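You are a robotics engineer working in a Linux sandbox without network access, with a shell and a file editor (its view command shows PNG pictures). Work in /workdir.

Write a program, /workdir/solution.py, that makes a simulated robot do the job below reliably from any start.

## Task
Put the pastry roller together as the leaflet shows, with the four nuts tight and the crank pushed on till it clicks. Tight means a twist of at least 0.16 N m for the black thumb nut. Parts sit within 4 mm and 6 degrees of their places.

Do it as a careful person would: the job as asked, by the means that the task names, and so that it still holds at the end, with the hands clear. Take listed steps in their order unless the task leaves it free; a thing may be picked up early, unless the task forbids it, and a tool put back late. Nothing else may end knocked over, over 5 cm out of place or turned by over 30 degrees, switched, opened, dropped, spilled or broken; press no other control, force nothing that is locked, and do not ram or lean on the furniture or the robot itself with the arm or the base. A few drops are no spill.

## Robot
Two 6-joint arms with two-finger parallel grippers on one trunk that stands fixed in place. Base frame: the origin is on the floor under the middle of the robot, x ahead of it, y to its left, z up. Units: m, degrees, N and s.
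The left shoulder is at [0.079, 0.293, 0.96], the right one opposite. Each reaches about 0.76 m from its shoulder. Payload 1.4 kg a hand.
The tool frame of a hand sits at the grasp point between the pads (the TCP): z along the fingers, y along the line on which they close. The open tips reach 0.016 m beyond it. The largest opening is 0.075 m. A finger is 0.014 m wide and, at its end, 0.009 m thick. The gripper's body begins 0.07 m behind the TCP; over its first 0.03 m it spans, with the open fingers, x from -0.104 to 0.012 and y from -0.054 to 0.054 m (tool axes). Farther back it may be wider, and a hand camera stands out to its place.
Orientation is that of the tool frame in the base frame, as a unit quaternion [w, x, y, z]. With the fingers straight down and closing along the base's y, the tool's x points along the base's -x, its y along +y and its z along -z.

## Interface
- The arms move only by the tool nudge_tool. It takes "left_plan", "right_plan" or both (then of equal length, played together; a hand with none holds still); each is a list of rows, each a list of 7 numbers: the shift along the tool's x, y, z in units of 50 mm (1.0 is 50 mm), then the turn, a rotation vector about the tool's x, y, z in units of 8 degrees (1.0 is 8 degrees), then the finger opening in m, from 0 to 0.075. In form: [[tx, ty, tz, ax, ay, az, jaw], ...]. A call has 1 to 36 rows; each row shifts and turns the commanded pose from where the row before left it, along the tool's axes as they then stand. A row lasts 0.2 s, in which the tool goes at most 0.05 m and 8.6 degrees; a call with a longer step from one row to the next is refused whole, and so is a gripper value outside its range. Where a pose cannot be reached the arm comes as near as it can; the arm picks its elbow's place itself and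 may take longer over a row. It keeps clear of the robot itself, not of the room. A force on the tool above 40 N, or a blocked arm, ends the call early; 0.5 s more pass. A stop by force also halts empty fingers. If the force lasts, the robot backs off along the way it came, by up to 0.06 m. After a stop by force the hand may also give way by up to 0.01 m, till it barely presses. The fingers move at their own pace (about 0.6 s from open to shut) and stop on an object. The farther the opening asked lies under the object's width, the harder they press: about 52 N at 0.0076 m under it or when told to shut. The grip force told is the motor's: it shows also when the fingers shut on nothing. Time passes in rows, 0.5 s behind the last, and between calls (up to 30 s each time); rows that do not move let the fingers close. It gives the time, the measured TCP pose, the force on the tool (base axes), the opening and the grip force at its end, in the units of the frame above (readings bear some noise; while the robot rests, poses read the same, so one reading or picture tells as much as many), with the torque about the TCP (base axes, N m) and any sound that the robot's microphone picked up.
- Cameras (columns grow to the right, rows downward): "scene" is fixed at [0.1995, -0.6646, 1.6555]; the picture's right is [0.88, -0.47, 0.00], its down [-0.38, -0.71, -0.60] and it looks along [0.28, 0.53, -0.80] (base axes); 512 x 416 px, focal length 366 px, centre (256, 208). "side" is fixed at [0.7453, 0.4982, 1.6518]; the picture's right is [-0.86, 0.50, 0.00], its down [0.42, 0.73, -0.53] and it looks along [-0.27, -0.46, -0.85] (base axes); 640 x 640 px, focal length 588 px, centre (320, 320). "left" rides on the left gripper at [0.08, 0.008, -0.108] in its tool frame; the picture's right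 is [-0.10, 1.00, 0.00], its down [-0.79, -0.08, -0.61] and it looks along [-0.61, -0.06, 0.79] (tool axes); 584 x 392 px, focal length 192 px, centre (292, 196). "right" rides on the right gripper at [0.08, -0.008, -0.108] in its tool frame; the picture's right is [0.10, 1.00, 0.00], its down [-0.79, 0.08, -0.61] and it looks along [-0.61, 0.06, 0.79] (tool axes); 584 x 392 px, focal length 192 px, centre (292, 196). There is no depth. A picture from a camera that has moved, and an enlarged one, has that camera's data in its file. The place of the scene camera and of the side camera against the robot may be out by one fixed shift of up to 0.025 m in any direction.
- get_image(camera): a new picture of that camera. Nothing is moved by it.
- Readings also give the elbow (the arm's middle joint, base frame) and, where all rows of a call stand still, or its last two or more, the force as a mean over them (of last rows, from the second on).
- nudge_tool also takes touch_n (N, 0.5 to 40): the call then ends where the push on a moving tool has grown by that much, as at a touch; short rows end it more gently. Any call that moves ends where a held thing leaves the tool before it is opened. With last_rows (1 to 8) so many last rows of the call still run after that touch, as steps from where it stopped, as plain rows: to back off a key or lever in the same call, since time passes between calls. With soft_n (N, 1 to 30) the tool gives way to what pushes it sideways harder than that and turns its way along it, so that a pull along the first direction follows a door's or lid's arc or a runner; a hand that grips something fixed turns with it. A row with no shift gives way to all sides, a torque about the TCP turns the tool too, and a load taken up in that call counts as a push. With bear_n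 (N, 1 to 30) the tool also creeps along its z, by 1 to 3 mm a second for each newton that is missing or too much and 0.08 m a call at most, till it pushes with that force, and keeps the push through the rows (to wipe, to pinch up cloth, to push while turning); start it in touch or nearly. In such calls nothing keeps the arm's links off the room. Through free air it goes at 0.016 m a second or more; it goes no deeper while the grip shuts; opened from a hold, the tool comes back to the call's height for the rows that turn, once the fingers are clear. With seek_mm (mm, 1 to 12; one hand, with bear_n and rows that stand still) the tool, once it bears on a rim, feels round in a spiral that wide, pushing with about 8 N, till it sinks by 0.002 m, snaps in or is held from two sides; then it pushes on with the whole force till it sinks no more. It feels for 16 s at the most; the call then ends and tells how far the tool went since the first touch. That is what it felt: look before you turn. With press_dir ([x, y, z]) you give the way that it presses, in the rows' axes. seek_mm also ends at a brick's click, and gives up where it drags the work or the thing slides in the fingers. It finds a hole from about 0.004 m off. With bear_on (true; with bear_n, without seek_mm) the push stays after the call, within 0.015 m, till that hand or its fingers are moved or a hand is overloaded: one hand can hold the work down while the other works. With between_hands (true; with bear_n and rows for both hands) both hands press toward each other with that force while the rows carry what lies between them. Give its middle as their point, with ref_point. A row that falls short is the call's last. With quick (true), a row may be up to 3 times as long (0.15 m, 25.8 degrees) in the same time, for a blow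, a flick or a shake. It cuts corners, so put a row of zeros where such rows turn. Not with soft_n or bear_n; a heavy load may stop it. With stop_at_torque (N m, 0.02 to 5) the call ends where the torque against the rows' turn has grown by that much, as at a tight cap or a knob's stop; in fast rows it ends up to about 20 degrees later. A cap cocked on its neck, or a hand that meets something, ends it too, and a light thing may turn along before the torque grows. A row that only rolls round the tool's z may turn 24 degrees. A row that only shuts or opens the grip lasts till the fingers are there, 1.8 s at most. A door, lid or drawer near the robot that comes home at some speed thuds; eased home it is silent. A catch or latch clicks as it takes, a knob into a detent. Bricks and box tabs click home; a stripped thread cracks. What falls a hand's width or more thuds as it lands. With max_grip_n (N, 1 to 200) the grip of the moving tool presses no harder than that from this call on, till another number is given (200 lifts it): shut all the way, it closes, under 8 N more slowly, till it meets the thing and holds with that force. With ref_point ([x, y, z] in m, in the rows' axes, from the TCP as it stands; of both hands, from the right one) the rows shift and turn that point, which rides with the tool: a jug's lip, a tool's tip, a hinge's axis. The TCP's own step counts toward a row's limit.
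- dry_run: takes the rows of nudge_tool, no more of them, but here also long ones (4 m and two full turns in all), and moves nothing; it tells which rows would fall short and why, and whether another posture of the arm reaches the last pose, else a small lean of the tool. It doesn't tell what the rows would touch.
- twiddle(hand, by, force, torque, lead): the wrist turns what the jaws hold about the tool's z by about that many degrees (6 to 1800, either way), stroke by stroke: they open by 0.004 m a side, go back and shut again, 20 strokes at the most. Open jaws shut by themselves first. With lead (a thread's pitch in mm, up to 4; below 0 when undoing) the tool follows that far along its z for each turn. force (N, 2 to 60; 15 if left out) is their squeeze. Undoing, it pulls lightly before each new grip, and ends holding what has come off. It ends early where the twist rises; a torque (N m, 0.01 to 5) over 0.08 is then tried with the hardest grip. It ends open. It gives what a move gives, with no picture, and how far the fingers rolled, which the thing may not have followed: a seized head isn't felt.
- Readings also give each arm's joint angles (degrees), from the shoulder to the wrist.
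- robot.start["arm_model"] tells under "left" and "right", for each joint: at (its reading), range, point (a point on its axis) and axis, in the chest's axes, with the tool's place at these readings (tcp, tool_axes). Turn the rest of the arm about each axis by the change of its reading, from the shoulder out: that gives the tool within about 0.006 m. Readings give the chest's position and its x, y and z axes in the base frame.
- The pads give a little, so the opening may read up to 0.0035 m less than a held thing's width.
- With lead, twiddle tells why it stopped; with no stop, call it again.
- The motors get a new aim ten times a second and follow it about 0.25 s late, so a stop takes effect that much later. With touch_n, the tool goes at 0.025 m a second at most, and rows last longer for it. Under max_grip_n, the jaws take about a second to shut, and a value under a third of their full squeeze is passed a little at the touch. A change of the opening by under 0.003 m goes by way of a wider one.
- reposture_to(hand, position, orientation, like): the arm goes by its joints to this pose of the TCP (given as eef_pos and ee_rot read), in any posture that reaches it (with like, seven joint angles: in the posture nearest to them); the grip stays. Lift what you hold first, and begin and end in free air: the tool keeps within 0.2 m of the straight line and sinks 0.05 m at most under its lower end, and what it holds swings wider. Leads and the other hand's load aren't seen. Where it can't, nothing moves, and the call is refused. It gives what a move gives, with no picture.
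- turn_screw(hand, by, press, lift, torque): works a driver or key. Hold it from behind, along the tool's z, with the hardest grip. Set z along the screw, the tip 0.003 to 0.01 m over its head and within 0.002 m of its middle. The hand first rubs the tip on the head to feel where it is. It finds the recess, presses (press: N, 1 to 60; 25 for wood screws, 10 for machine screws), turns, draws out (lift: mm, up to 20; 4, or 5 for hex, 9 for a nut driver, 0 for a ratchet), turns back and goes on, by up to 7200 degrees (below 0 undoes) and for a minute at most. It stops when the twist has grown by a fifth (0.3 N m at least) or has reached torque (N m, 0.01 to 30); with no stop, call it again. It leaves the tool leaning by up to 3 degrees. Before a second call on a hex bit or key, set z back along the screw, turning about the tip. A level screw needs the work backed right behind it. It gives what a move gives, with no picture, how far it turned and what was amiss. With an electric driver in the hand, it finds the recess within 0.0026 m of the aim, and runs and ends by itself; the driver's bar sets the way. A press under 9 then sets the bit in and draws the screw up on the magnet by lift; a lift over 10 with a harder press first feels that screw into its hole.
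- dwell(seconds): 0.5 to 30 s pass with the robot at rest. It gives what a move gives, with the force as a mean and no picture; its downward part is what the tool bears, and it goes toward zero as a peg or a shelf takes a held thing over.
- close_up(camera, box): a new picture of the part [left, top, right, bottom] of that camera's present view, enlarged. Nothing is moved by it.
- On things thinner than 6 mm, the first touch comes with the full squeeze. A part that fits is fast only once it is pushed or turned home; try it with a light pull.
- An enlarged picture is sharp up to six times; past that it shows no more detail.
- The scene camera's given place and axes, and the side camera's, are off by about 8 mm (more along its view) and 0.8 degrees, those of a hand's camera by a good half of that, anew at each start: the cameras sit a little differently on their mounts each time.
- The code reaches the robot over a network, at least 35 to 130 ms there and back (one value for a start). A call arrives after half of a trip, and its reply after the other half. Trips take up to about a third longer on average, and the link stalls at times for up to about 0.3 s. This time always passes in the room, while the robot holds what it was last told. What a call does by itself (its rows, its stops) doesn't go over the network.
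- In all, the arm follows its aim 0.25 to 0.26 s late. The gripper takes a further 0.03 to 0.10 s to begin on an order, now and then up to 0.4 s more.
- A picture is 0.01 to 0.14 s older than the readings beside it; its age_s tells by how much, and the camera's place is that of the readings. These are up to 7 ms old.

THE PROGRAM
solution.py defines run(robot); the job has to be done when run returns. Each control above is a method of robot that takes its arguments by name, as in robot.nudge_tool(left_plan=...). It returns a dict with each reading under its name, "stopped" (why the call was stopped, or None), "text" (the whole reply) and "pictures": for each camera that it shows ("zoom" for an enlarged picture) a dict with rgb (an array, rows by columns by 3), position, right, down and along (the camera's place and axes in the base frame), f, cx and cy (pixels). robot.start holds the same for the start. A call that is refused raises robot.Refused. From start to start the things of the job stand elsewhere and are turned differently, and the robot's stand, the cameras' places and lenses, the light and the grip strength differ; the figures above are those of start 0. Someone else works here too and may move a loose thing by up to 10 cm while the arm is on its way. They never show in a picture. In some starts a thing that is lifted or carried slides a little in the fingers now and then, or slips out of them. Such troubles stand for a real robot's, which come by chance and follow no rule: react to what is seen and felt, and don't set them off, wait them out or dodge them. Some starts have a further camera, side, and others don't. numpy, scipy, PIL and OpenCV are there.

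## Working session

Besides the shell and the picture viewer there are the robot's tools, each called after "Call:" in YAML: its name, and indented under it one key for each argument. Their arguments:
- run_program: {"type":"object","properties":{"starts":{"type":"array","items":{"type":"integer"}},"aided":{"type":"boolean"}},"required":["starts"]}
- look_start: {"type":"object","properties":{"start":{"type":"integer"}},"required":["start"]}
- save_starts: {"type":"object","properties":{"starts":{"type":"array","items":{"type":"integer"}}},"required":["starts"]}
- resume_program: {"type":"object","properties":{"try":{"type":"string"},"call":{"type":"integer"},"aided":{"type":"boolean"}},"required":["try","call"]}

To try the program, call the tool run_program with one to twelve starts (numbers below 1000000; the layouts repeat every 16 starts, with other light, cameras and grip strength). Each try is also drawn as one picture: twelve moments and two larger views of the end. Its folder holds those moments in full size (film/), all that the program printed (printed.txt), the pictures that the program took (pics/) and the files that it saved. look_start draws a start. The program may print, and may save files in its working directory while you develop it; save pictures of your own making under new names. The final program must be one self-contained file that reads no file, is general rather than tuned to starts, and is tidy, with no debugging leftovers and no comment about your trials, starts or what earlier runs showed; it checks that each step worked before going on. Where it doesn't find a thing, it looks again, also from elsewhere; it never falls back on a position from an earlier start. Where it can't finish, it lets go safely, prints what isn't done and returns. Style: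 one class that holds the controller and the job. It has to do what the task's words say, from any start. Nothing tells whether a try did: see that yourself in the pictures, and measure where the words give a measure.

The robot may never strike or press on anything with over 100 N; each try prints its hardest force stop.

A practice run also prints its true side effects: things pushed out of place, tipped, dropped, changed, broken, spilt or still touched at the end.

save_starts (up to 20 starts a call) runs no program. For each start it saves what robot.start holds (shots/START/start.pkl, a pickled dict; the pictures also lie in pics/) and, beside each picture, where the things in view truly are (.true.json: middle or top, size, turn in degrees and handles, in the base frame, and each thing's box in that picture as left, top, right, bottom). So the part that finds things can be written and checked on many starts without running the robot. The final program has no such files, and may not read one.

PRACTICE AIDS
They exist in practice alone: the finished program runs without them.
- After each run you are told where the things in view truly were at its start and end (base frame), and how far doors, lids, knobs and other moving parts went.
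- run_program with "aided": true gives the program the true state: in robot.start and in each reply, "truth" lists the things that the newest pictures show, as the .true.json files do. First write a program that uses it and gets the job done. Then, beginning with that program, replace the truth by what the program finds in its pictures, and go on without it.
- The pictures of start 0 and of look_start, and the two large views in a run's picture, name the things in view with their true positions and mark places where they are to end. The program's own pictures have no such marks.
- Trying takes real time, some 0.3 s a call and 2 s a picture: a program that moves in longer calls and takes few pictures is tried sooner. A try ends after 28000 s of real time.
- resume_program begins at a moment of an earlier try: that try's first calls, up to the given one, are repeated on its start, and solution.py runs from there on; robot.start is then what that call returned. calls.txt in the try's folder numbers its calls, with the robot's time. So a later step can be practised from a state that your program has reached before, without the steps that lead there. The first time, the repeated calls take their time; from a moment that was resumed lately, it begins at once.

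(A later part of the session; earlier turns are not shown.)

```bash
cd /workdir; cat src/c_vis.py
```

```text
# -------------------------------------------------------------------------------------- vision
# A picture has rgb, f, centre, the camera's pose, and the planes of the solids that block its view.

def planes_at(body, pose):
    return body.planes @ inv(pose)


def hidden(planes, eye, points):
    """Which points lie behind or deep inside one of the solids."""
    if not len(planes) or not len(points):
        return np.zeros(len(points), bool)
    rate = (planes[..., :3].reshape(-1, 3) @ (points - eye).T).reshape(len(planes), 12, -1)
    rate[np.abs(rate) < 1e-12] = 1e-12
    t = -(planes[..., :3] @ eye + planes[..., 3] + 0.4 * MM)[..., None] / rate
    enter, leave = np.where(rate < 0, t, 0).max(1), np.where(rate > 0, t, 1).min(1)
    return (enter < leave).any(0)


def project(picture, points):
    local = (points - origin(picture.pose)) @ picture.pose[:3, :3]
    return local[..., :2] / np.maximum(local[..., 2:], 0.01) * picture.f + picture.centre


def inside(picture, pixels, border=3):
    return ((pixels > border) & (pixels < np.array(picture.rgb.shape[1::-1]) - 1 - border)).all(-1)


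def outline(body, pose, picture):
    """The points and tangents of the edges that face the camera, in the body's own frame."""
    eye, edges = origin(inv(pose) @ picture.pose), body.edges
    sight, tangent, radius = eye - edges[:, :3], edges[:, 3:6], edges[:, 12:]
    across = np.cross(tangent, sight)
    sine = np.clip(np.abs(radius) / (norm(across, axis=1, keepdims=True) + 1e-9), 0, 0.99)
    across, sight = unit(across), unit(sight)
    points = (edges[:, :3] + across * radius * np.sqrt(1 - sine ** 2)
              + np.cross(across, tangent) * np.abs(radius) * sine)
    faces = (sight[:, None] * edges[:, 6:12].reshape(-1, 2, 3)).sum(2)
    facing = (faces.max(1) > 0.08) & (faces.min(1) < (0.1 if body.rounded else 2))
    seen = (facing | (radius[:, 0] != 0)) & (np.abs((sight * tangent).sum(1)) < 0.97)
    seen[seen] = ~hidden(body.planes, eye, points[seen])
    return points[seen], tangent[seen]


def in_view(picture, points, blocks=None):
    seen = inside(picture, project(picture, points))
    blocks = picture.blocks if blocks is None else np.concatenate([picture.blocks, blocks])
    seen[seen] = ~hidden(blocks, origin(picture.pose), points[seen])
    return seen


def painted(body, pose, picture):
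    """The spots of paint that face the camera."""
    sight = unit(origin(inv(pose) @ picture.pose) - body.paint[:, :3])
    paint = body.paint[(sight * body.paint[:, 3:6]).sum(1) > 0.2]
    return paint[:, :3], paint[:, 6].astype(int)


def sample(image, pixels):
    pixels = pixels.astype(np.float32)
    return cv2.remap(image, pixels[..., 0], pixels[..., 1], cv2.INTER_LINEAR,
                     borderMode=cv2.BORDER_REPLICATE)


def edges_near(picture, pixels, tangents, reach):
    """The offsets and strengths of the strongest picture edges across each model edge."""
    stride = max(1.0, reach / 12)
    steps = np.arange(-np.ceil(reach / stride) - 2, np.ceil(reach / stride) + 3) * stride
    across = pixels[:, None] + steps[:, None] * (tangents[:, ::-1] * [-1, 1])[:, None]
    colours = sum(sample(picture.smooth, across + k * tangents[:, None])
                  for k in (-1.5, 0, 1.5)) / 3
    slope = norm(colours[:, 2:] - colours[:, :-2], axis=2) / (norm(colours[:, 1:-1], axis=2) + 60)
    before, here, after = slope[:, :-2], slope[:, 1:-1], slope[:, 2:]
    peak = np.where((here > before) & (here >= after) & (here > 0.02), here, 0)
    bend = np.minimum(before - 2 * here + after, -1e-6)
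    offsets = steps[2:-2] + stride * np.clip(0.5 * (before - after) / bend, -0.5, 0.5)
    best = np.argsort(-peak, 1)[:, :4]
    peak = np.take_along_axis(peak, best, 1)
    return np.take_along_axis(offsets, best, 1), peak ** 2 / (peak ** 2 + 0.07 ** 2)


def fit(body, pose, pictures, covariance, widths, blocks=None, mean=None):
    """Moves a body till its edges lie on those of the pictures.

    The widths (mm) are the ever narrower bands in which edges are looked for.  Gives the pose, the
    share of the edges that were found, the share that was in view, and the pictures' information.
    """
    mean, stiffness = pose if mean is None else mean, inv(covariance)
    found = Record(pose=pose, score=0.0, share=0.0, information=np.zeros((6, 6)))
    for width in widths:
        bands, found.share = [], 0.0
        for picture in pictures:
            points, tangents = outline(body, pose, picture)
            seen = in_view(picture, act(pose, points), blocks)
            if seen.sum() < 8:
                continue
            found.share = max(found.share, seen.mean())
            points, tangents = points[seen], tangents[seen]
            pixels = project(picture, act(pose, points))
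            along = unit(project(picture, act(pose, points + tangents * MM)) - pixels)
            depth = np.median(act(inv(picture.pose) @ pose, points)[:, 2])
            sigma = max(0.8, width * MM * picture.f / depth)
            offsets, strength = edges_near(picture, pixels, along, 2.5 * sigma + 1)
            across = along[:, ::-1] * [-1, 1]
            bands.append((picture, points, across, (pixels * across).sum(1)[:, None] + offsets,
                          strength, sigma))
        if not bands:
            return found
        for _ in range(4):
            information, pull, support = np.zeros((6, 6)), np.zeros(6), []
            for picture, points, across, goals, strength, sigma in bands:
                to_camera = inv(picture.pose) @ pose
                local = act(to_camera, points)
                miss = goals - (project(picture, act(pose, points)) * across).sum(1)[:, None]
                votes = strength * np.exp(-0.5 * (miss / sigma) ** 2)
                total = votes.sum(1)
                weight = total / (total + 0.1) / sigma ** 2 / 3
                slope = np.c_[across, -(across * local[:, :2]).sum(1) / local[:, 2]]
                slope = picture.f / local[:, 2:] * slope @ to_camera[:3, :3]
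                slope = np.c_[slope, np.radians(np.cross(points, slope))]
                information += slope.T @ (slope * weight[:, None])
                pull += slope.T @ (weight * (votes * miss).sum(1) / (total + 1e-12))
                support.append(votes.max(1))
            pull += stiffness @ untwist(inv(pose) @ mean)
            pose = pose @ twist(np.linalg.solve(information + stiffness, pull))
        found.pose, found.score, found.information = pose, np.concatenate(support).mean(), information
    return found


def locate(body, pose, picture, covariance, blocks):
    """The best of several fits that begin as far around the pose as its covariance suggests."""
    best, deviations = None, np.linalg.cholesky(covariance).T
    for step in np.r_[np.zeros((1, 6)), deviations, -deviations]:
        if best and norm(act(twist(step), body.corners) - body.corners, axis=1).max() < 2.5 * MM:
            continue
        found = fit(body, pose @ twist(step), [picture], covariance, (3.5, 2, 1.2, 0.7, 0.45),
                    blocks, pose)
        if best is None or found.score > best.score + 0.01:
            best = found
    best.merit = best.score * (0.65 + 0.35 * colour_match(body, best.pose, picture, blocks))
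    return best


def colour_maps(picture):
    """How much each pixel looks like each of the parts' colours."""
    if picture.colours is None:
        rgb = picture.smooth / picture.white + 4
        r, g, b = np.moveaxis(rgb, -1, 0)
        bright = rgb.max(-1) / np.percentile(rgb.max(-1), 70)
        pale = rgb.min(-1) / rgb.max(-1)
        rough = cv2.blur(np.abs(bright - cv2.blur(bright, (9, 9))), (11, 11))
        picture.colours = np.stack([
            ramp(g / r, 1.08, 1.3) * ramp(g / b, 0.9, 1.05),
            ramp(g / r - b / g, 0.1, 0.25) * ramp(g / r, 0.5, 0.6) * ramp(g / r, 1.25, 1.1),
            ramp(pale, 0.65, 0.78) * ramp(bright, 0.6, 0.95),
            ramp(r / g, 1.7, 2.1),
            ramp(bright, 0.7, 0.45) * ramp(pale, 0.55, 0.7),
            ramp(pale, 0.5, 0.7),
            ramp(pale, 0.5, 0.7) * ramp(rough, 0.015, 0.045),
            ramp(b / r, 0.7, 1.0)]).astype(np.float32)
    return picture.colours


def colour_match(body, pose, picture, blocks=None):
    points, colours = painted(body, pose, picture)
    seen = in_view(picture, act(pose, points), blocks)
    if not seen.any():
        return 0.0
    u, v = project(picture, act(pose, points[seen])).round().astype(int).T
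    return float(colour_maps(picture)[colours[seen], v, u].mean())


def edge_maps(picture, reach):
    """For eight directions: how strong an edge of that direction lies near each pixel."""
    level = norm(picture.smooth, axis=2) + 60
    dx, dy = (cv2.Sobel(picture.smooth, cv2.CV_32F, *order, ksize=1) for order in ((1, 0), (0, 1)))
    xx, xy, yy = (cv2.GaussianBlur((a * b).sum(2) / level ** 2, (0, 0), 0.8)
                  for a, b in ((dx, dx), (dx, dy), (dy, dy)))
    power, direction = np.hypot(xx - yy, 2 * xy), np.arctan2(2 * xy, xx - yy)
    strength = power / (power + 0.08 ** 2)
    disc = cv2.getStructuringElement(cv2.MORPH_ELLIPSE, (2 * max(1, round(reach / 2)) + 1,) * 2)
    maps = [strength * ramp(-np.cos(direction - k * np.pi / 4), 0.3, 0.9) for k in range(8)]
    return np.stack([cv2.GaussianBlur(cv2.dilate(m.astype(np.float32), disc), (0, 0), reach / 3)
                     for m in maps])


def open_view(picture):
    """Which pixels the hand leaves free."""
    height, width = picture.rgb.shape[:2]
    v, u = grid(np.arange(2, height, 4), np.arange(2, width, 4))
    rays = np.c_[(np.c_[u, v] - picture.centre) / picture.f, np.ones(len(u))]
    free = ~hidden(picture.blocks, origin(picture.pose), act(picture.pose, rays))
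    free = free.reshape(len(range(2, height, 4)), -1).astype(np.uint8)
    return cv2.resize(cv2.erode(free, None), (width, height), interpolation=cv2.INTER_NEAREST) > 0


def sweep(body, rest, picture, area, count):
    """The best few poses of a body that rests as given, anywhere in the area (x0, x1, y0, y1)."""
    grain, colours = body.grain * MM, colour_maps(picture)
    anchor = act(rest, np.array([body.anchor[:3]]) * MM)[0]
    places = np.stack(grid(np.arange(*area[:2], grain), np.arange(*area[2:], grain), anchor[2:]), 1)
    places = places[inside(picture, project(picture, places))]
    u, v = project(picture, places).astype(int).T
    places = places[cv2.blur(colours[body.anchor[3]], (5, 5))[v, u] > 0.35]
    places = places[in_view(picture, places)]
    if not len(places):
        return []
    depth = np.median(norm(places - origin(picture.pose), axis=1))
    free = open_view(picture)
    edges = np.where(free, edge_maps(picture, max(2.0, grain * picture.f / depth)), 0.3)
    edges, colours = (np.pad(maps, ((0, 0), (1, 1), (1, 1)))
                      for maps in (edges, np.where(free, colours, 0.3)))
    size = norm(act(rest, body.corners)[:, :2] - anchor[:2], axis=1).max()
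    period = body.period if abs(rest[2, 2]) > 0.9 else 360
    yaws = np.linspace(0, period, 1 + int(np.radians(period) * size / grain / 1.5), endpoint=False)
    poses = turn(Z, yaws) @ shift(*-anchor) @ rest
    scores = np.zeros((len(places), len(yaws)))
    cells = np.unique(np.floor(places[:, :2] / 0.14), axis=0, return_inverse=True)[1].ravel()
    sketch = Record(**{**vars(body), "edges": body.edges[::len(body.edges) // 110 + 1]})

    def gather(maps, layers, points, where):
        u, v = np.moveaxis(project(picture, where[:, None] + points) + 1.5, -1, 0).astype(int)
        return maps[layers, v.clip(0, maps.shape[1] - 1), u.clip(0, maps.shape[2] - 1)].mean(1)

    for cell in range(cells.max() + 1):
        members = np.flatnonzero(cells == cell)
        middle = places[members].mean(0)
        for k, pose in enumerate(poses):
            if k % (1 + len(poses) // 30) == 0:
                points, tangents = outline(sketch, shift(*middle) @ pose, picture)
                dabs, hues = painted(body, shift(*middle) @ pose, picture)
            marks, ahead = act(pose, points), act(pose, points + tangents * MM)
            du, dv = (project(picture, middle + ahead) - project(picture, middle + marks)).T
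            bins = np.round(np.arctan2(dv, du) * 8 / np.pi).astype(int) % 8
            few = slice(None, None, len(marks) // 10 + 1)
            likely = members[gather(edges, bins[few], marks[few], places[members]) > 0.2]
            if len(likely):
                scores[likely, k] = (gather(edges, bins, marks, places[likely])
                                     * (0.3 + gather(colours, hues, act(pose, dabs), places[likely])))
    best = []
    while len(best) < count and scores.max() > 0.3:
        i, k = np.unravel_index(scores.argmax(), scores.shape)
        best.append(shift(*places[i]) @ poses[k])
        near = norm(places - places[i], axis=1) < max(0.02, 0.45 * min(size, 0.08))
        alike = np.abs((yaws - yaws[k] + period / 2) % max(period, 1) - period / 2) < 35
        scores[np.ix_(near, alike)] = 0
    return best
```

```bash
cd /workdir; sed -n 1,330p src/d_ctl.py
```

```text
# ------------------------------------------------------------------------------- the workplace

TABLE = 0.74                                 # first guess; the base's own height corrects it
BENCH = (0.15, 0.78, -0.68, 0.70)            # where parts are looked for: x0, x1, y0, y1
CELL, MAP_CORNER, MAP_SIZE = 2 * MM, np.array([-0.2, -0.9]), (580, 900)
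MARGINS = np.array([1.5, 5, 12, 24]) * MM    # the grades of clearance
PACES = np.array([10, 10, 15, 25, 38]) * MM    # the length of a row at each of them
TRUNK = shape(box((-100, -420, 0), (160, 420, 867), step=None),
              *[rod((60, y, 0), (60, y, 1000), 52, step=None) for y in (300, -300)])
# The robot itself keeps these balls around its hand (x, y, z, radius) off a box around its trunk.
GUARD_BALLS = np.array([(x, y * side, z, radius) for side in (1, -1) for x, y, z, radius in (
    (2, 56, -32, 41), (-15, 38, -87, 55), (-116, 63, -66, 30), (87, 6, -147, 42))]) * MM
GUARD_BOX = np.array([0.132, 0.42, 0.87])
KIT = {"cap": 2, "lower bearing": 2, "riser": 2, "pan": 1, "middle bearing": 2, "short roller": 2,
       "crank": 1, "nut": 4, "feed table": 1}    # both rollers look like the short one from afar
LIKELY, FOUND, PLAIN, SURE = 0.3, 0.36, 0.45, 0.55    # merits of a part that is found in pictures
HOVER = 0.045 * EZ                           # from where a lying part is approached
LIFT = shift(*np.outer(HOVER, [0, 1]))
SEAT_ROOM, STAND_ROOM = 10 * MM, 20 * MM     # how far the fingers open to let go
DETOUR = 16                                  # the cost above which a regrasp is considered
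STRAIN = 30                                  # the cost above which a far part is drawn nearer
STROKE, STROKE_STEP = 210, 3                 # the longest turn of a nut in one grip, and its steps
THREAD, NUT_GAP = 1.25 * MM, 44 * MM
TIGHT = 0.36                                 # N m as read; well over the 0.16 N m that are asked for
NO_BLOCKS = np.zeros((0, 12, 4))


class Setback(Exception):
    """A step did not work out; the thing, if one is named, has to be looked for anew."""

    def __init__(self, message, thing=None):
        super().__init__(message)
        self.thing = thing


def thing_at(kind, pose):
    """A thing in the workplace.

    Once it is built in, its seat is its pose in the base's frame; it is home when that is checked.
    """
    return Record(kind=kind, body=SHAPES[kind], pose=pose, seat=None, home=False, misses=0,
                  regrasps=0, astray=False, missing=False)


def centre_of(thing):
    return act(thing.pose, thing.body.skin).mean(0)


def resting(thing):
    """The way in which a thing lies, and the turns that set it upright."""
    return max(rests(thing.kind), key=lambda way: abs(way[0][2, :3] @ thing.pose[2, :3] + 0.01))


def map_cells(points):
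    """Where points lie in a map of the workplace."""
    cells = ((points[..., :2] - MAP_CORNER) / CELL + 0.5).astype(int)
    return cells[..., 0].clip(0, MAP_SIZE[0] - 1), cells[..., 1].clip(0, MAP_SIZE[1] - 1)


class Assembler:
    """The controller of both arms and the job that they do."""

    def __init__(self, robot):
        self.robot = robot
        count = len(ARM_ERRORS)
        self.state = np.r_[np.zeros(2 * count), 0.42, 0, TABLE, 0]
        self.doubt = np.diag(np.r_[ARM_ERRORS, ARM_ERRORS, 0.3, 0.3, 0.03, 90] ** 2)
        self.arms = [Record(name=name, slots=slice(k * count, (k + 1) * count), way=np.zeros(6),
                            stickiness=np.full(6, 0.9), jaw=0.075, load=None, grip=None, mount=None,
                            white=np.ones(3), mishaps=[])
                     for k, name in enumerate(SIDE)]
        self.base = thing_at("base", None)
        self.base.missing = True
        self.things, self.dice = [], np.random.default_rng(0)
        self.far, self.level, self.clicked, self.attempt = 0.62, None, False, None
        self.read(robot.start)
        for arm in self.arms:
            arm.aim = arm.q

    # -------------------------------------------------------------------------------- the arms

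    def read(self, reply):
        self.reply = reply
        self.clicked |= "snap" in str(reply.get("heard"))
        for arm in self.arms:
            a, mirror = reply[arm.name + "_joint angles"], -SIDE[arm.name]
            arm.q = np.array([mirror * a[0], a[1], a[3], a[4], mirror * (a[5] - 90), mirror * a[6]])
            arm.gap = reply[arm.name + "_finger_gap"]

    def pose(self, arm, q=None):
        return true_pose(arm.name, arm.q if q is None else q, self.state[arm.slots])

    def joints(self, arm, pose):
        return true_joints(arm.name, pose, self.state[arm.slots])

    def send(self, arm, aims, **options):
        """Plays a row for each of the aims, or more if it is far; tells whether all of them ran."""
        aims = np.r_[[arm.aim], aims]
        poses = forward(arm.name, aims)[0]
        length, angle = apart(poses[:-1], poses[1:])
        aims = np.concatenate([np.linspace(a, b, 2 + int(excess))[1:] for a, b, excess
                               in zip(aims, aims[1:], np.maximum(length / 0.046, angle / 8))])
        for part in np.split(aims, range(36, len(aims), 36)):
            poses = forward(arm.name, np.r_[[arm.aim], part])[0]
            rows = untwist(inv(poses[:-1]) @ poses[1:]) / np.repeat([0.05, 8], 3)
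            plan = [[*row, float(arm.jaw)] for row in rows.tolist()]
            try:
                self.read(self.robot.nudge_tool(**{arm.name + "_plan": plan}, **options))
            except self.robot.Refused as refusal:
                raise Setback(f"a move was refused ({refusal})") from refusal
            arm.aim = part[-1]
            if self.reply["stopped"] or "out of reach" in self.reply["text"]:
                if not self.reply["stopped"]:
                    self.relax(arm)
                arm.aim, arm.way = arm.q, np.zeros(6)
                return False
        return True

    def relax(self, arm):
        """Takes back an aim that the arm could not reach."""
        position, orientation, like = (self.reply[arm.name + key]
                                       for key in ("_eef_pos", "_ee_rot", "_joint angles"))
        with suppress(self.robot.Refused):
            self.read(self.robot.reposture_to(hand=arm.name, position=position,
                                              orientation=orientation, like=like))

    @staticmethod
    def lag(arm, q):
        return friction(q) * arm.stickiness * arm.way

    def follow(self, arm, path, pace=0.035, rest=0, **options):
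        """Moves along a path of joint angles at a pace (m a row), leading the joints' friction."""
        path = np.array(path)
        tools = forward(arm.name, path)[0]
        length, angle = apart(tools[:-1], tools[1:])
        pace = np.broadcast_to(pace, len(path))[1:]
        clock = np.r_[0, np.cumsum(np.maximum(length / pace, angle / np.minimum(6.3, 400 * pace)))]
        ticks = np.linspace(0, clock[-1], int(np.ceil(clock[-1] + 1e-6)) + 1)[1:]
        if len(ticks) > 3:
            ticks = np.r_[ticks[:-1], clock[-1] - 0.3, clock[-1]]
        rows = np.stack([np.interp(ticks, clock, joint) for joint in path.T], 1)
        offset = arm.aim - path[0] - self.lag(arm, path[0])
        aims, turning = [], path[0]
        for q in rows:
            moves = (q - turning) * arm.way > 0
            moves |= np.abs(q - turning) > 0.07
            arm.way = np.where(moves, np.sign(q - turning), arm.way)
            turning = np.where(moves, q, turning)
            aims.append(turning + offset + self.lag(arm, turning))
        aims = np.clip(aims + aims[-1:] * rest, JOINT_LOW - OVERRUN, JOINT_HIGH + OVERRUN)
        return self.send(arm, aims, **options)

    def reach(self, arm, poses):
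        """Joint angles for some poses; the tool leans outward where it has to."""
        swing, leans = self.joints(arm, poses)[:, 0], np.arange(0, 30, 0.5)[:, None]
        leaning = turn(Z, swing) @ turn(Y, -leans) @ turn(Z, -swing) @ poses
        leaning[..., :3, 3] = origin(poses)
        q = self.joints(arm, leaning)
        best = (slack(q).clip(None, 0) - 0.1 * leans).argmax(0)
        return q[best, np.arange(len(poses))].clip(JOINT_LOW, JOINT_HIGH)

    def straight(self, arm, start, goal):
        distance, angle = apart(start, goal)
        count = 2 + int(max(distance / 0.005, angle / 2))
        return np.r_[[self.joints(arm, start)],
                     self.reach(arm, between(start, goal, np.linspace(0, 1, count)[1:]))]

    def legs(self, arm, poses):
        return np.concatenate([self.straight(arm, a, b) for a, b in zip(poses, poses[1:])])

    def glide(self, arm, goal, pace=0.015, start=None, **options):
        """Moves the tool along a straight line."""
        start = self.pose(arm) if start is None else start
        return self.follow(arm, self.straight(arm, start, goal), pace, **options)

    def settle(self, arm, goal, within, way=np.zeros(3), tries=4):
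        """Corrects the tool's pose in free air till the readings agree with the goal; a joint that
        turns back shows by its overshoot how much friction it has."""
        for _ in range(tries):
            before = arm.way
            if miss(self.pose(arm), goal, way) < within or not self.glide(arm, goal):
                break
            overshoot = (arm.q - self.reach(arm, goal[None])[0]) * (arm.way - before) / 2
            arm.stickiness = np.clip(arm.stickiness - 0.25 * overshoot / friction(arm.q), 0.4, 1.25)

    def set_jaws(self, arm, opening):
        arm.jaw = opening
        self.send(arm, np.tile(arm.aim, (2 + int(abs(opening - arm.gap) / 0.03), 1)))

    # ----------------------------------------------------------------------------- clear paths

    def standing(self, without=None):
        return [t for t in self.things
                if t is not without and not any(t is arm.load for arm in self.arms)]

    def relief(self, floor=0.025, without=None):
        """Height maps of the workplace, one for each grade of clearance."""
        standing = self.standing(without)
        bodies = [(t.body, t.pose) for t in standing] + [(TRUNK, np.eye(4))]
        solids = [act(pose, corners) for body, pose in bodies for corners in body.solids]
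        heights = np.zeros(MAP_SIZE, np.float32)
        for corners in sorted(solids, key=lambda c: c[:, 2].max()):
            cells = np.round((corners[:, 1::-1] - MAP_CORNER[::-1]) / CELL * 16).astype(np.int32)
            cv2.fillConvexPoly(heights, cv2.convexHull(cells), float(corners[:, 2].max()), shift=4)
        # Beyond the farthest part stand other things, the tall leaflet among them.
        self.far = max([self.far] + [act(t.pose, t.body.corners)[:, 0].max() for t in standing])
        beyond = MAP_CORNER[0] + CELL * np.arange(MAP_SIZE[0])[:, None] - self.far - 0.025
        heights = np.maximum(heights, self.table() + np.maximum(
            0.16 if self.level is None else floor, np.where(beyond > 0, 2.5 * beyond, -1)))
        discs = [cv2.getStructuringElement(cv2.MORPH_ELLIPSE, (2 * int(m / CELL) + 1,) * 2)
                 for m in MARGINS]
        return np.stack([cv2.dilate(heights.astype(np.float32), disc) + margin
                         for disc, margin in zip(discs, MARGINS)], -1)

    def table(self):
        return self.state[-2]

    @staticmethod
    def sunk(relief, points):
        """How deep a cloud of points lies in each of the height maps."""
        return (relief[map_cells(points)] - points[..., 2:]).max(-2)

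    def shortfall(self, arm, relief, q, gap, load=None):
        """How much higher hand, forearm and load (points in the tool's frame) have to be for
        each grade of clearance."""
        read, elbow, wrist = forward(arm.name, q)
        forearm = wrist[..., None, :] + np.linspace(0, 0.8, 18)[:, None] * (elbow - wrist)[..., None, :]
        hand = act(self.pose(arm, q), hand_skin(gap) if load is None else np.r_[hand_skin(gap), load])
        rims = self.table() + 0.014 - hand[..., :len(PALM_SKIN), 2].min(-1, keepdims=True)
        beyond = np.abs(act(read, GUARD_BALLS[:, :3])) - GUARD_BOX
        overhang = (GUARD_BALLS[:, 3:] + MARGINS) ** 2 - (beyond[..., :2].clip(0) ** 2).sum(-1)[..., None]
        guard = np.where(overhang > 0, np.sqrt(np.abs(overhang)) - beyond[..., 2:], -1).max(-2)
        return np.maximum(np.maximum(self.sunk(relief, hand), np.maximum(guard, rims)),
                          self.sunk(relief, forearm - 0.035 * EZ)[..., [2, 2, 3, 3]])

    def clearance(self, *arguments):
        """How many of the margins are kept; 0 is a collision."""
        return (self.shortfall(*arguments) < 0).sum(-1)

    def load_skin(self, arm):
        return None if arm.load is None else act(arm.grip, arm.load.body.skin)

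    def route(self, arm, goal, relief):
        """The lowest clear path to the goal's joint angles, and the clearance along it."""
        gap, load = max(arm.gap, arm.jaw), self.load_skin(arm)
        ends, best = to_polar(np.array([arm.q, goal])), (-np.inf, None, None)
        reach = UPPER_ARM + FOREARM - 0.004
        for rise, pull in zip(*grid((-1, 0, 0.03, 0.06, 0.1, 0.15, 0.21), (0, 0.06))):
            vias = ends - [0, pull, 0, 0, 0, 0]
            vias[:, 2] = np.maximum(vias[:, 2], min(0.38, ends[:, 2].max() + rise))
            vias[:, 1] = np.clip(vias[:, 1], 0.14, np.sqrt(reach ** 2 - vias[:, 2] ** 2))
            corners = [ends[0], *(vias if rise >= 0 or pull else []), ends[1]]
            path = [ends[:1]]
            for a, b in zip(corners, corners[1:]):
                count = 1 + int(norm((b - a) * [0.008, 1, 1, 0.004, 0.004, 0.002]) / 0.011)
                path.append(np.linspace(a, b, count + 1)[1:])
            limits = np.minimum(JOINT_LOW, arm.q), np.maximum(JOINT_HIGH, arm.q)
            path = np.clip(from_polar(np.concatenate(path)), *limits)
            grades = self.clearance(arm, relief, path, gap, load)
            places = origin(self.pose(arm, path))
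            wanted = np.minimum(*(grades[k] + norm(places - places[k], axis=1) // 0.035
                                  for k in (0, -1))).clip(0, len(MARGINS))
            merit = -np.sum(np.maximum(0, wanted - grades) * np.where(grades, 1, 100))
            if merit > best[0]:
                best = merit, path, grades
            if merit == 0:
                break
        return best[1:] if best[0] > -100 else (None, None)

    def travel(self, arm, goal, relief=None):
        """Takes the arm to the goal's joint angles, the other one being out of the way."""
        for other in self.arms:
            if other is not arm and np.abs(other.q - self.rest_joints(other)).max() > 12:
                self.drive(other, self.rest_joints(other), self.relief())
        return self.drive(arm, goal, self.relief() if relief is None else relief)

    def drive(self, arm, goal, relief):
        path, grades = self.route(arm, goal, relief)
        if path is None or not self.follow(arm, path, PACES[grades], rest=1):
            return False
        if arm.load is None:
            arm.aim = (arm.aim + arm.q + self.lag(arm, arm.q)) / 2
        return True

    @staticmethod
    def rest_joints(arm):
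        return np.array([50 * SIDE[arm.name], -10, 112, 74, 0, 0])

    # -------------------------------------------------------------------------------- pictures

    def photo(self, arm, box=None):
        """A picture of the arm's camera, enlarged to the box if one is given."""
        reply = (self.robot.get_image(camera=arm.name) if box is None else
                 self.robot.close_up(camera=arm.name, box=[float(b) for b in box]))
        data = next(iter(reply["pictures"].values()))
        rgb = np.asarray(data["rgb"])
        picture = Record(arm=arm, q=arm.q, gap=arm.gap, rgb=rgb, f=data["f"], white=arm.white,
                         centre=np.array([data["cx"], data["cy"]]) - 0.5, colours=None,
                         smooth=cv2.GaussianBlur(rgb.astype(np.float32), (0, 0), 0.7))
        if arm.mount is None:
            camera = shift(*data["position"])
            camera[:3, :3] = np.c_[data["right"], data["down"], data["along"]]
            arm.mount = twist(untwist(inv(forward(arm.name, arm.q)[0]) @ camera))
            arm.f, arm.size = picture.f, rgb.shape[1::-1]
        return self.register(picture)

    def register(self, picture):
        """Places a picture by the present calibration."""
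        picture.tool = self.pose(picture.arm, picture.q)
        picture.pose = picture.tool @ picture.arm.mount
        picture.blocks = np.concatenate([planes_at(PALM, picture.tool)[:2]] + [
            planes_at(FINGER, picture.tool @ finger) for finger in finger_poses(picture.gap)]
            + [TRUNK.planes[:1]])
        return picture

    def photo_of(self, arm, points, border=0.02):
        """A picture enlarged to just show the points with a border around them."""
        size = np.array(arm.size)
        camera = Record(pose=self.pose(arm) @ arm.mount, f=arm.f, centre=size / 2)
        padded = points[:, None] + border * np.r_[AXES, -AXES]
        pixels = project(camera, padded.reshape(-1, 3)).clip(0, size)
        half = size / 2 * np.clip((np.ptp(pixels, axis=0) / size).max(), 1 / 6, 1)
        middle = np.clip((pixels.min(0) + pixels.max(0)) / 2, half, size - half)
        return self.photo(arm, np.r_[middle - half, middle + half] if half[0] < 0.48 * size[0] else None)

    def viewpoints(self, arm, target, distance, relief):
        """Yields joint angles from which the camera looks down on the target, best first."""
        yaw, pitch, roll, farther = grid(np.arange(-120, 121, 15), np.arange(-40, 51, 7.5),
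                                         (-30, -20, -10, 0, 10, 20, 30), (1, 1.2))
        sight = np.array([-0.19, 0, 0.98])
```

```bash
cd /workdir; sed -n 330,612p src/d_ctl.py
```

```text
        sight = np.array([-0.19, 0, 0.98])
        tools = (shift(*target) @ hanging(yaw, pitch, roll)
                 @ shift(*(-origin(arm.mount) - np.outer(farther * distance, sight)).T))
        q = self.joints(arm, tools)
        slant = np.degrees(np.arccos(-tools[:, 2, :3] @ sight))
        cost = (0.7 * np.abs(slant - 15) + 0.2 * np.abs(yaw) + 0.2 * np.abs(roll) + 40 * farther
                + 0.05 * np.abs(q - arm.q).max(1)
                + 50 * hidden(TRUNK.planes[:1], target - 0.025 * EX, origin(tools @ arm.mount)))
        usable = np.flatnonzero(slack(q) > 3)
        for k in usable[np.argsort(cost[usable])][:400]:
            if self.clearance(arm, relief, q[k], max(arm.gap, arm.jaw), self.load_skin(arm)) > 3:
                yield q[k], cost[k]

    def look_at(self, arm, target, distance, unlike=()):
        """Brings the camera over the target, in a posture unlike the given ones."""
        relief = self.relief()
        views = self.viewpoints(arm, target, distance, relief)
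        if len(unlike):
            views = sorted(views, key=lambda view: view[1] - min(
                min(50, norm((view[0] - q) * [1, 1, 1, 1, 1, 0.5])) for q in unlike))
        return any(self.travel(arm, q, relief) for (q, _), _ in zip(views, range(4)))

    # ----------------------------------------------------------------------------- calibration

    def calibrate_mount(self, arm):
        """Finds the camera's place on the hand from the fingers, and its colour cast."""
        picture = self.photo(arm, (146, 150, 438, 346))
        picture.blocks, fingers = NO_BLOCKS, fingers_shape(arm.gap)
        doubt = spread(np.array([4, 4, 8]), 0.3, inv(arm.mount))
        starts = arm.mount[:3, :3] @ np.array(grid((-6, 0, 6), (-6, 0, 6), (-6, 6))) * MM
        best = max((fit(fingers, start, [picture], doubt, (3, 1.5, 0.7, 0.3), mean=picture.tool)
                    for start in picture.tool @ shift(*starts)), key=lambda found: found.score)
        if best.score > 0.5:
            arm.mount = inv(best.pose) @ picture.pose
        backs = np.stack(grid([7 * MM], (arm.gap / 2 + 6 * MM) * np.array([1, -1]),
                              np.linspace(-35, -15, 20) * MM), 1)
        grey = np.median(sample(picture.smooth, project(picture, act(best.pose, backs))[None])[0], 0)
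        arm.white = (grey / grey.mean()).astype(np.float32)
        return best.score > 0.5

    def base_pose(self, state):
        return shift(*np.moveaxis(state[..., -4:-1], -1, 0)) @ turn(Z, state[..., -1])

    def sight_base(self, pictures, widths=(3, 1.5, 0.7, 0.4), start=None, least=0.3):
        """Fits the base in pictures from one posture and updates the calibration with that.

        Gives the fit, with the base's pose as the hand has to take it in this posture.
        """
        arm, q = pictures[0].arm, pictures[0].q
        tool, base = self.register(pictures[0]).tool, self.base_pose(self.state)
        for picture in pictures[1:]:
            self.register(picture)
        nudges = np.r_[ARM_ERRORS, ARM_ERRORS, MM, MM, MM, 1] * 0.01
        states = self.state + np.diag(nudges)
        seen = inv(base) @ tool @ inv(true_pose(arm.name, q, states[:, arm.slots]))
        slopes = untwist(seen @ self.base_pose(states)).T / nudges
        wobble = slopes[:, arm.slots][:, -6:]
        self.doubt[-4:, -4:] += np.diag([0.2 * MM, 0.2 * MM, 0, 0.05]) ** 2
        doubt = slopes @ self.doubt @ slopes.T + wobble @ spread(0.8, 0.15) @ wobble.T
        built = [t for t in self.things if t.home and t.kind in BLOCKS]
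        body = combined([(self.base.body, np.eye(4))] + [(t.body, t.seat) for t in built])
        found = fit(body, base if start is None else start, pictures, doubt, widths,
                    self.blocks(self.base, *built), base)
        found.good = found.score > least and found.share > 0.03
        if not found.good:
            found.pose = base
            return found
        gain = self.doubt @ slopes.T @ inv(doubt)
        left = inv(inv(doubt) + found.information) + spread(0.2, 0.03)
        self.state = self.state + gain @ untwist(inv(base) @ found.pose)
        self.doubt = self.doubt - gain @ (doubt - left) @ gain.T
        self.base.pose = self.base_pose(self.state)
        for thing in self.things:
            if thing.home:
                thing.pose = self.base.pose @ thing.seat
        found.pose = self.pose(arm, q) @ inv(tool) @ found.pose
        return found

    def find_base(self, arm):
        """Searches for the base from several places; gives the picture that shows it."""
        body, rest = self.base.body, shift(z=self.table())
        known = [] if self.base.pose is None else [self.base.pose]
        for place in known + [shift(0.42, y * SIDE[arm.name]) @ rest for y in (0.12, -0.1, 0.35)]:
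            self.look_at(arm, origin(place), 0.42)
            for glimpse in known + sweep(body, rest, self.photo(arm), BENCH, 1):
                if norm(origin(glimpse - place)) > 0.04:
                    self.look_at(arm, origin(glimpse), 0.42)
                picture = self.photo_of(arm, act(glimpse, body.corners), 0.05)
                for start in sweep(body, rest, picture, around(glimpse, 0.1), 2):
                    state, doubt = self.state.copy(), self.doubt.copy()
                    if self.base.missing:
                        self.state[-4:-2], self.state[-1] = origin(start)[:2], heading(start)
                        self.doubt[-4:, -4:] += np.diag([0.05, 0.05, 0, 20]) ** 2
                    if self.sight_base([picture], (10, 7, 4, 2, 1), start, 0.38).good:
                        self.base.missing = False
                        return picture
                    self.state, self.doubt = state, doubt
        raise Setback("the base was not found", self.base)

    def calibrate(self):
        """Has each arm look at the base in several postures."""
        prior, pictures = self.doubt.copy(), []
        for arm in self.arms[::-1]:
            self.set_jaws(arm, 0.075)
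            self.photo(arm)
            self.look_at(arm, (0.42, 0.12 * SIDE[arm.name], self.table()), 0.42)
            self.calibrate_mount(arm)
            own = [self.find_base(arm)]
            for _ in range(4):
                self.look_at(arm, origin(self.base.pose) + 0.04 * EZ, 0.34, [picture.q for picture in own])
                own.append(self.photo_of(arm, act(self.base.pose, self.base.body.corners)))
                self.sight_base(own[-1:], (10, 6, 3, 1.5, 0.7))
            pictures += own
        self.doubt = prior
        for picture in pictures:
            self.sight_base([picture])
        self.things.append(self.base)

    # ----------------------------------------------------------------------- finding the parts

    def blocks(self, thing, *excepted):
        """The solids of the other things that may hide this one."""
        others = [(arm.load, self.pose(arm) @ arm.grip) for arm in self.arms if arm.load is not None]
        others += [(t, t.pose) for t in self.standing() if t.kind not in ("tray", "cradle")]
        return np.concatenate([NO_BLOCKS] + [
            planes_at(t.body, pose) for t, pose in others if norm(origin(pose - thing.pose)) < 0.25
            and not any(t is other for other in (thing, *excepted))])

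    def judge(self, thing, pictures, doubt):
        """Rates a supposed part by all the pictures, and takes its pose from the clearest one."""
        total, weights, clearest, start = 0.0, 0.0, 0.0, thing.pose
        for picture in pictures:
            if in_view(picture, act(start, thing.body.corners)).mean() < 0.45:
                continue
            blocks = self.blocks(thing)
            found = fit(thing.body, start, [picture], spread(*doubt, start), (4, 2.5, 1.5, 0.8), blocks)
            merit = found.score * (0.5 + 0.5 * colour_match(thing.body, found.pose, picture, blocks))
            total, weights = total + merit * found.share ** 2, weights + found.share ** 2
            clearness = merit * found.share * picture.f / norm(origin(picture.pose - start)) ** 0.5
            if clearness > clearest:
                thing.pose, clearest = found.pose, clearness
        thing.merit = total / (weights + 0.25)
        return thing

    @staticmethod
    def overlaps(thing, others):
        body = thing.body
        core = act(thing.pose, 0.75 * body.skin + 0.25 * body.skin.mean(0))
        width = np.ptp(body.corners, axis=0)[:2].min()
        return any(norm(centre_of(other) - centre_of(thing)) < 0.8 * width if other.kind == thing.kind else
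                   (planes_at(other.body, other.pose) @ np.c_[core, np.ones(len(core))].T
                    < 2 * MM).all(1).any(0).mean() > 0.15 for other in others)

    def search(self, kind, count, pictures, area=BENCH, astray=False):
        """The likeliest parts of a kind that the pictures show besides the known things.

        Parts that have gone astray may lie on any side, and aslant on top of something.
        """
        body, tried, chosen = SHAPES[kind], [], []
        doubt = np.array([(7, 7, 7), (6, 6, 6)] if astray else [(7, 7, 2.5), (1, 1, 5)])
        for rest, _ in rests(kind)[:None if astray else 1]:
            for picture in pictures:
                for start in sweep(body, shift(z=self.table() + 2 * MM) @ rest, picture, area, count + 1):
                    found = fit(body, start, [picture], spread(*doubt, start), (4, 2.5, 1.5, 0.8))
                    thing = thing_at(kind, found.pose)
                    if found.score < 0.42 or self.overlaps(thing, self.things + [
                            t for t in chosen if t.merit > SURE and not astray]):
                        continue
                    tried.append(self.judge(thing, pictures, doubt))
                    chosen = []
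                    for thing in sorted(tried, key=lambda t: -t.merit):
                        if thing.merit > LIKELY and not self.overlaps(thing, chosen):
                            chosen.append(thing)
                if sum(thing.merit > SURE for thing in chosen) >= count:
                    break
        return chosen[:count]

    def find_trays(self, pictures):
        """Finds the trays as grey rectangles on the table."""
        step, yaws, scores = 5 * MM, np.arange(-90, 90, 3), []
        xs, ys = (np.arange(0, size * CELL, step) + corner for size, corner in zip(MAP_SIZE, MAP_CORNER))
        points = np.stack(grid(xs, ys, [self.table() + TRAY_RIM * MM]), 1)
        grey = sum(in_view(picture, points).reshape(len(xs), -1) * (sample(
            colour_maps(picture)[TIN], project(picture, points).reshape(len(xs), -1, 2)) - 0.5)
            for picture in pictures).clip(-0.5, 0.5)
        around_middle = np.stack(grid(*[np.arange(-50, 51) * step] * 2, [0]), 1)
        for yaw in yaws:
            beyond = (np.abs(act(turn(Z, -yaw), around_middle)) - TRAY * MM)[:, :2].max(1)
            rim = np.where(np.abs(beyond) < 0.025, -np.sign(beyond), 0).reshape(101, 101)
            scores.append(cv2.filter2D(grey, -1, rim / np.abs(rim).sum()))
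        scores = np.array(scores) * ((xs > BENCH[0]) & (xs < BENCH[1]))[:, None]
        for _ in range(2):
            k, i, j = np.unravel_index(scores.argmax(), scores.shape)
            if scores[k, i, j] > 0.25:
                tray = thing_at("tray", shift(xs[i], ys[j], self.table()) @ turn(Z, yaws[k]))
                tray.pose = fit(tray.body, tray.pose, pictures, spread(np.array([5, 5, 0.01]), np.array(
                    [0.01, 0.01, 2])), (5, 3.5, 2.5), self.blocks(tray)).pose
                self.things.append(tray)
            scores[:, np.hypot(xs[:, None] - xs[i], ys - ys[j]) < 0.3] = 0

    def loose(self, *kinds):
        return [t for t in self.things if t.kind in kinds and t.seat is None]

    def nearer_arm(self, point):
        return self.arms[int(point[1] < 0)]

    def name_roller(self, roller):
        """Tells from a close look which way round a roller lies, and how long its shaft is."""
        arm = self.nearer_arm(origin(roller.pose))
        self.look_at(arm, origin(roller.pose), 0.27)
        picture = self.photo_of(arm, act(roller.pose, roller.body.corners), 0.03)
        roller.pose = max((locate(roller.body, pose, picture, spread(np.array([7, 5, 3]), 2), NO_BLOCKS)
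                           for pose in roller.pose @ turn(Z, [0, 180])), key=lambda f: f.merit).pose
        stub = shape(rod((85, 0, 0), (100, 0, 0), 6, ends=(False, True), step=1))
        roller.stub = fit(stub, roller.pose, [picture], spread(0.7, 0.3), (1.2, 0.7)).score

    def overview(self, offset=0.0):
        """Pictures that cover the whole bench."""
        pictures = []
        for x, y in ((0.29, 0.2), (0.29, 0.47), (0.46, 0.47), (0.63, 0.47), (0.63, 0.2), (0.46, 0.2),
                     (0.29, -0.07), (0.29, -0.33), (0.46, -0.33), (0.63, -0.33), (0.63, -0.07), (0.46, -0.07)):
            arm = self.nearer_arm((x, y))
            if self.look_at(arm, (x, y + origin(self.base.pose)[1] + offset, self.table()), 0.4):
                pictures.append(self.photo(arm, (146, 0, 438, 196)))
        return pictures

    def survey(self):
        """Finds the parts and the trays, and marks the level ground between them."""
        pictures = []
        for offset in (0, 0.09, -0.09):
            pictures = self.overview(offset) + pictures
            for kind, count in KIT.items():
                if len(self.loose(kind)) < count:
                    self.things += self.search(kind, count - len(self.loose(kind)), pictures)
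            if len(self.loose(*KIT)) == sum(KIT.values()):
                break
        else:
            raise Setback("some of the parts were not found")
        self.find_trays(pictures)
        for thing in self.loose(*KIT):
            thing.pose = shift(z=-self.footing(thing)) @ thing.pose
        self.far, level = 0.0, np.zeros(MAP_SIZE, np.uint8)
        bounds = self.loose("base", "tray") if len(self.loose("tray")) == 2 else self.things
        corners = np.concatenate([act(t.pose, t.body.corners) for t in bounds])[:, 1::-1]
        cells = np.round((corners - MAP_CORNER[::-1]) / CELL).astype(np.int32)
        self.level = cv2.fillConvexPoly(level, cv2.convexHull(cells), 1) > 0
        rollers = self.loose("short roller")
        for roller in rollers:
            self.name_roller(roller)
            self.things.append(thing_at("cradle", roller.pose))
        longer = max(rollers, key=lambda roller: roller.stub)
        longer.kind, longer.body = "long roller", SHAPES["long roller"]

    def find_near(self, kind, guesses):
        """Looks closely for a part at some guesses and around the first; gives the likeliest."""
        spot, pictures = np.r_[origin(guesses[0])[:2], self.table() + 0.03], []
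        arm = self.nearer_arm(spot)
        for _ in range(3):
            if self.look_at(arm, spot, 0.33, [picture.q for picture in pictures]):
                pictures.append(self.photo_of(arm, spot[None], 0.14))
        found = [self.judge(thing_at(kind, pose), pictures, (6, 5)) for pose in guesses]
        found = [t for t in found if not self.overlaps(t, self.things)]
        found += self.search(kind, 1, pictures, around(guesses[0], 0.2), astray=True)
        found = sorted((t for t in found if t.merit > FOUND), key=lambda t: -t.merit)[:1]
        for t in found:
            t.pose = fit(t.body, t.pose, pictures, spread(8, 6), (4, 2.5, 1.5), self.blocks(t)).pose
        return found

    def refind(self, thing, guesses=()):
        """Looks for a part that was moved or dropped: at some guesses, around its last place, and
        then everywhere."""
        self.things = [t for t in self.things if t is not thing]
        found = self.find_near(thing.kind, [thing.pose, *guesses])
        area = BENCH[0], self.far + 0.04, *BENCH[2:]
        for offset in (0, 0.09):
            if all(t.merit < PLAIN for t in found):
                for glimpse in self.search(thing.kind, 3, self.overview(offset), area, astray=True):
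                    if all(t.merit < SURE for t in found):
                        found += [t for t in self.find_near(thing.kind, [glimpse.pose]) if t.merit > PLAIN]
        self.things.append(thing)
        if found:
            thing.pose = max(found, key=lambda t: t.merit).pose
            thing.missing, thing.astray = False, True
```

```bash
cd /workdir; cat src/e_plan.py
```

```text
    # -------------------------------------------------------------------------------- planning

    @staticmethod
    def dread(arm, q):
        """How near some joint angles are to those in which the present step went wrong."""
        return sum((np.exp(-(norm(q - mishap, axis=-1) / 20) ** 2) for mishap in arm.mishaps), 0 * q[..., 0])

    def rate(self, arm, tools, gaps, floors, costs, relief, moves=LIFT, drop=0.0, closing=None):
        """Chooses from each row of tool poses the cheapest, counting reach and clearance in.

        The moves have to be within reach as well.  Gives the costs (infinite where none will do),
        the columns, and how much higher than its pose the tool has to stop (up to the drop).
        """
        size = tools.shape[:2]
        gaps, floors, costs = (np.broadcast_to(a, size).copy() for a in (gaps, floors, costs))
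        tips = (tools[..., 2, :] @ [0, 0, 16 * MM, 1] - np.abs(tools[..., 2, 0]) * 7 * MM
                - np.abs(tools[..., 2, 1]) * (gaps / 2 + 5 * MM)) - floors - 2.4 * MM
        live = np.nonzero(np.isfinite(costs) & (tools[..., 2, 2] < -0.5) & (tips > -drop))
        room = np.zeros(size)
        for part in zip(*(np.array_split(index, 1 + len(index) // 20000) for index in live)):
            q = self.joints(arm, moves[:, None] @ tools[part])
            room[part] = leeway(q).min(0)
            costs[part] += 5 * self.dread(arm, q).max(0)
        costs += np.where(room > 2, 4 * ramp(room, 14, 2), np.inf) + 3 * ramp(tips, 4.6 * MM, 0)
        costs += 5 * np.arccos(np.clip(-tools[..., 2, 2], -1, 1)) ** 2
        best = Record(costs=np.full(size[0], np.inf), columns=np.zeros(size[0], int),
                      lifts=np.zeros(size[0]))
        order, width = np.argsort(costs), 50 if size[0] == 1 else 1
        level = moves[:2][moves[:2, 2, 3] < MM]
        for first in range(0, min(size[1], 40 * width), width):
            rows, ranks = np.nonzero(np.take_along_axis(costs, order[:, first:first + width], 1)
                                     < best.costs[:, None] - (first > 4 * width) * 3)
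            columns = order[rows, first + ranks]
            q = self.joints(arm, level[:, None] @ tools[rows, columns])
            lifts = np.maximum(self.shortfall(arm, relief, q, gaps[rows, columns]).max(0),
                               -tips[rows, columns, None]).clip(0)
            if closing is not None:
                fingers = hand_skin(closing.widths[columns])[:, len(PALM_SKIN):]
                lifts = np.maximum(lifts, self.sunk(closing.relief, act(
                    tools[rows, columns], fingers))[:, [0, 0, 1, 1]])
            totals = (costs[rows, columns][:, None] + [7, 2, 0.6, 0]
                      + np.where(lifts > drop, np.inf, lifts / 0.006))
            for row, column, total, lift in zip(rows, columns, totals, lifts):
                if total.min() < best.costs[row]:
                    best.costs[row], best.columns[row] = total.min(), column
                    best.lifts[row] = lift[total.argmin()]
        return best

    def rate_places(self, arm, kind, places, hold, relief):
        """For each of the holds: the best of the places to put a part."""
        return self.rate(arm, places.poses @ hold.poses[:, None], hold.widths[:, None] + places.room,
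                         act(places.poses, SHAPES[kind].corners)[..., 2].min(1),
                         places.costs + hold.costs[:, None], relief, places.moves, places.drop)

    def plan_pick(self, arm, thing, places, relief, near=None):
        """The cheapest grasp by which the arm can take a thing and put it to one of the places;
        preferably near a given pose."""
        poses = thing.pose @ spins(thing.kind)
        hold = holds(thing.kind, poses)
        onward = self.rate_places(arm, thing.kind, places, hold, relief).costs
        # A far part may have to be taken askew; the closing fingers then turn it.
        askew = len(poses) == 1
        spin, index, yaw, roll, room = grid(
            np.arange(len(poses)), np.flatnonzero(np.isfinite(onward)),
            (0, 15, -15, 30, -30, 45, -45) if askew else [0],
            [0] if "roller" in thing.kind else (0, 8, -8, 16, -16, 24, -24), (12 * MM, 20 * MM))
        if not len(index):
            return Record(cost=np.inf)
        pads = poses[spin] @ hold.poses[index] @ shift(z=PAD)
        centres = shift(*origin(pads).T)
        tilts = twist(np.c_[np.zeros((len(roll), 3)), unit(np.cross(EZ, pads[:, :3, 1])) * roll[:, None]])
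        tools = centres @ turn(Z, yaw) @ tilts @ inv(centres) @ pads @ shift(z=-PAD)
        gaps = np.minimum(0.075, hold.widths[index] / np.cos(np.radians(yaw)) + room
                          + 0.02 * np.tan(np.radians(np.abs(yaw) + np.abs(roll) / 2)))
        costs = onward[index] + np.abs(yaw) / 5 + np.abs(roll) / 2 - room / 0.008
        eyes = origin(tools @ arm.mount) + HOVER
        costs += 8 * hidden(TRUNK.planes[:1], centre_of(thing), eyes)
        if near is not None:
            distance, angle = apart(near, tools)
            costs += np.minimum(3, distance / 0.01 + angle / 10)
        caution = 2.5 * MM * min(thing.misses, 2)
        closing = Record(relief=self.relief(-1, thing) + caution, widths=hold.widths[index])
        best = self.rate(arm, tools[None], gaps, act(thing.pose, thing.body.corners)[:, 2].min(),
                         costs, relief + caution, closing=closing)
        k = best.columns[0]
        return Record(cost=best.costs[0], arm=arm, thing=thing, places=places, tool=tools[k],
                      gap=gaps[k], width=hold.widths[index[k]], skew=abs(yaw[k]) + abs(roll[k]),
                      grip=inv(spins(thing.kind)[spin[k]] @ hold.poses[index[k]]))

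    def plan_place(self, arm, places):
        """The pose in which to let go of the load, at the cheapest of the places, or None."""
        hold = Record(poses=inv(arm.grip)[None], widths=np.array([arm.width]), costs=np.zeros(1))
        best = self.rate_places(arm, arm.load.kind, places, hold, self.relief(floor=-1))
        if np.isfinite(best.costs[0]):
            return shift(z=best.lifts[0]) @ places.poses[best.columns[0]]

    def places_of(self, seat):
        moves = shift(*np.outer(seat.way_in, [0, 1]))
        if seat.kind == "nut":
            moves = np.r_[moves, seat.pose @ turn(Z, [40, -40]) @ inv(seat.pose)]
        return Record(poses=self.base.pose @ seat.poses, costs=np.zeros(len(seat.poses)),
                      moves=self.base.pose @ moves @ inv(self.base.pose), drop=seat.drop,
                      room=0 if seat.kind == "crank" else SEAT_ROOM)

    def stands(self, thing, places, relief, turns):
        """Free places on the table where a thing lies so many turns from upright, with the cost
        of going on from there to its places."""
        kind = thing.kind
        rest = next(way for way, count in [resting(thing), *rests(kind)] if count == turns)
        x, y, yaw = grid(np.arange(0.22, 0.6, 0.015), np.arange(-0.6, 0.6, 0.015),
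                         np.arange(0, 360, 15) if kind != "nut" or turns else [0])
        poses = shift(x, y, self.ground(x, y)) @ turn(Z, yaw) @ rest
        i, j = map_cells(act(poses, thing.body.skin[::max(1, len(thing.body.skin) // 50)]))
        costs = np.where((self.level[i, j] & (relief[i, j, 2] < self.table())).all(1), 0, np.inf)
        costs += 2 * (relief[i, j, 3] > self.table()).any(1)
        for end in (thing.pose, places.poses[0]):
            costs += 2 * (norm(origin(poses - end)[:, :2], axis=1) / 0.3) ** 2
        chosen = np.argsort(costs - self.dice.gumbel(0, 2.5, len(costs)))[:200]
        poses, costs = poses[chosen], costs[chosen] + 6 * thing.regrasps
        places = self.stands(thing, places, relief, turns - 1) if turns else places
        hold, onward = holds(kind, rest @ spins(kind)), []
        tools = poses[:, None, None] @ spins(kind)[::2, None] @ hold.poses
        tools = tools.reshape(len(poses), -1, 4, 4)
        for arm in self.arms:
            ahead = self.rate_places(arm, kind, places, hold, relief).costs
            onward.append(self.rate(arm, tools, np.resize(hold.widths, tools.shape[1]) + 0.02,
                                    self.table(), np.resize(ahead, tools.shape[1]), relief).costs)
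        costs = costs + np.min(onward, 0)
        best = np.argsort(costs)[:len(costs) // (2 if len(spins(kind)) > 1 else 1)]
        return Record(poses=(poses[best, None] @ twins(kind)).reshape(-1, 4, 4), moves=LIFT,
                      costs=np.repeat(costs[best], len(twins(kind))), drop=8 * MM,
                      room=STAND_ROOM)

    def detours(self, thing, places, relief):
        """Yields stands where a thing lies a turn nearer to upright, then ones where it lies as
        it does now."""
        turns = resting(thing)[1]
        for count in range(max(0, turns - 1), turns + 1):
            yield self.stands(thing, places, relief, count)

    def ground(self, x, y):
        """The height of the table, or of a tray's floor."""
        points, heights = np.c_[x, y, 0 * x], self.table() + 0 * x
        for tray in self.loose("tray"):
            within = (np.abs(act(inv(tray.pose), points)) < TRAY * MM)[:, :2].all(1)
            heights = heights + TRAY_FLOOR * MM * within
        return heights

    def plan_fetch(self, things, places):
        """The best grasp of any of the things, for their places or else for a stand on the way."""
        relief = self.relief(floor=-1)
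        plans = [self.plan_pick(arm, thing, places, relief) for thing in things for arm in self.arms]
        for thing in things if min(plan.cost for plan in plans) > DETOUR else ():
            for stands in self.detours(thing, places, relief):
                plans += [self.plan_pick(arm, thing, stands, relief) for arm in self.arms]
                if min(plan.cost for plan in plans[-2:]) < np.inf:
                    break
        return min(plans, key=lambda plan: plan.cost)

    def plan_drag(self, thing):
        """The level shift that best takes a thing to open ground within easy reach."""
        angles, lengths = grid(np.arange(0, 360, 15), (0.03, 0.06, 0.09))
        pulls, points = turn(Z, angles)[:, :3, 0] * lengths[:, None], act(thing.pose, thing.body.skin)
        swept = points + np.linspace(0, 1, 16)[:, None, None, None] * pulls[:, None]
        heights, ends = self.relief(-1, thing)[map_cells(swept)], swept[-1].mean(1)
        blocked = (heights[..., 0] > swept[..., Z] + 4 * MM).mean(-1)
        reach = norm(ends[:, None, :2] - np.array([*SHOULDER.values()])[:, :2], axis=2).min(1)
        slender = np.ptp(points[:, Z]) / np.ptp(points @ unit(pulls).T, axis=0)
        costs = (200 * (blocked.max(0) - blocked[0]) + 8 * (heights[-1, ..., 3] > self.table()).mean(-1)
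                 + ((reach - 0.4) / 0.08) ** 2 + 10 * ramp(slender, 1, 1.6)
                 + 50 * ((ends[:, X] < 0.23) | (np.abs(ends[:, Y]) > 0.6)))
        return pulls[np.argmin(costs - self.dice.gumbel(0, 0.3, len(costs)))]
```

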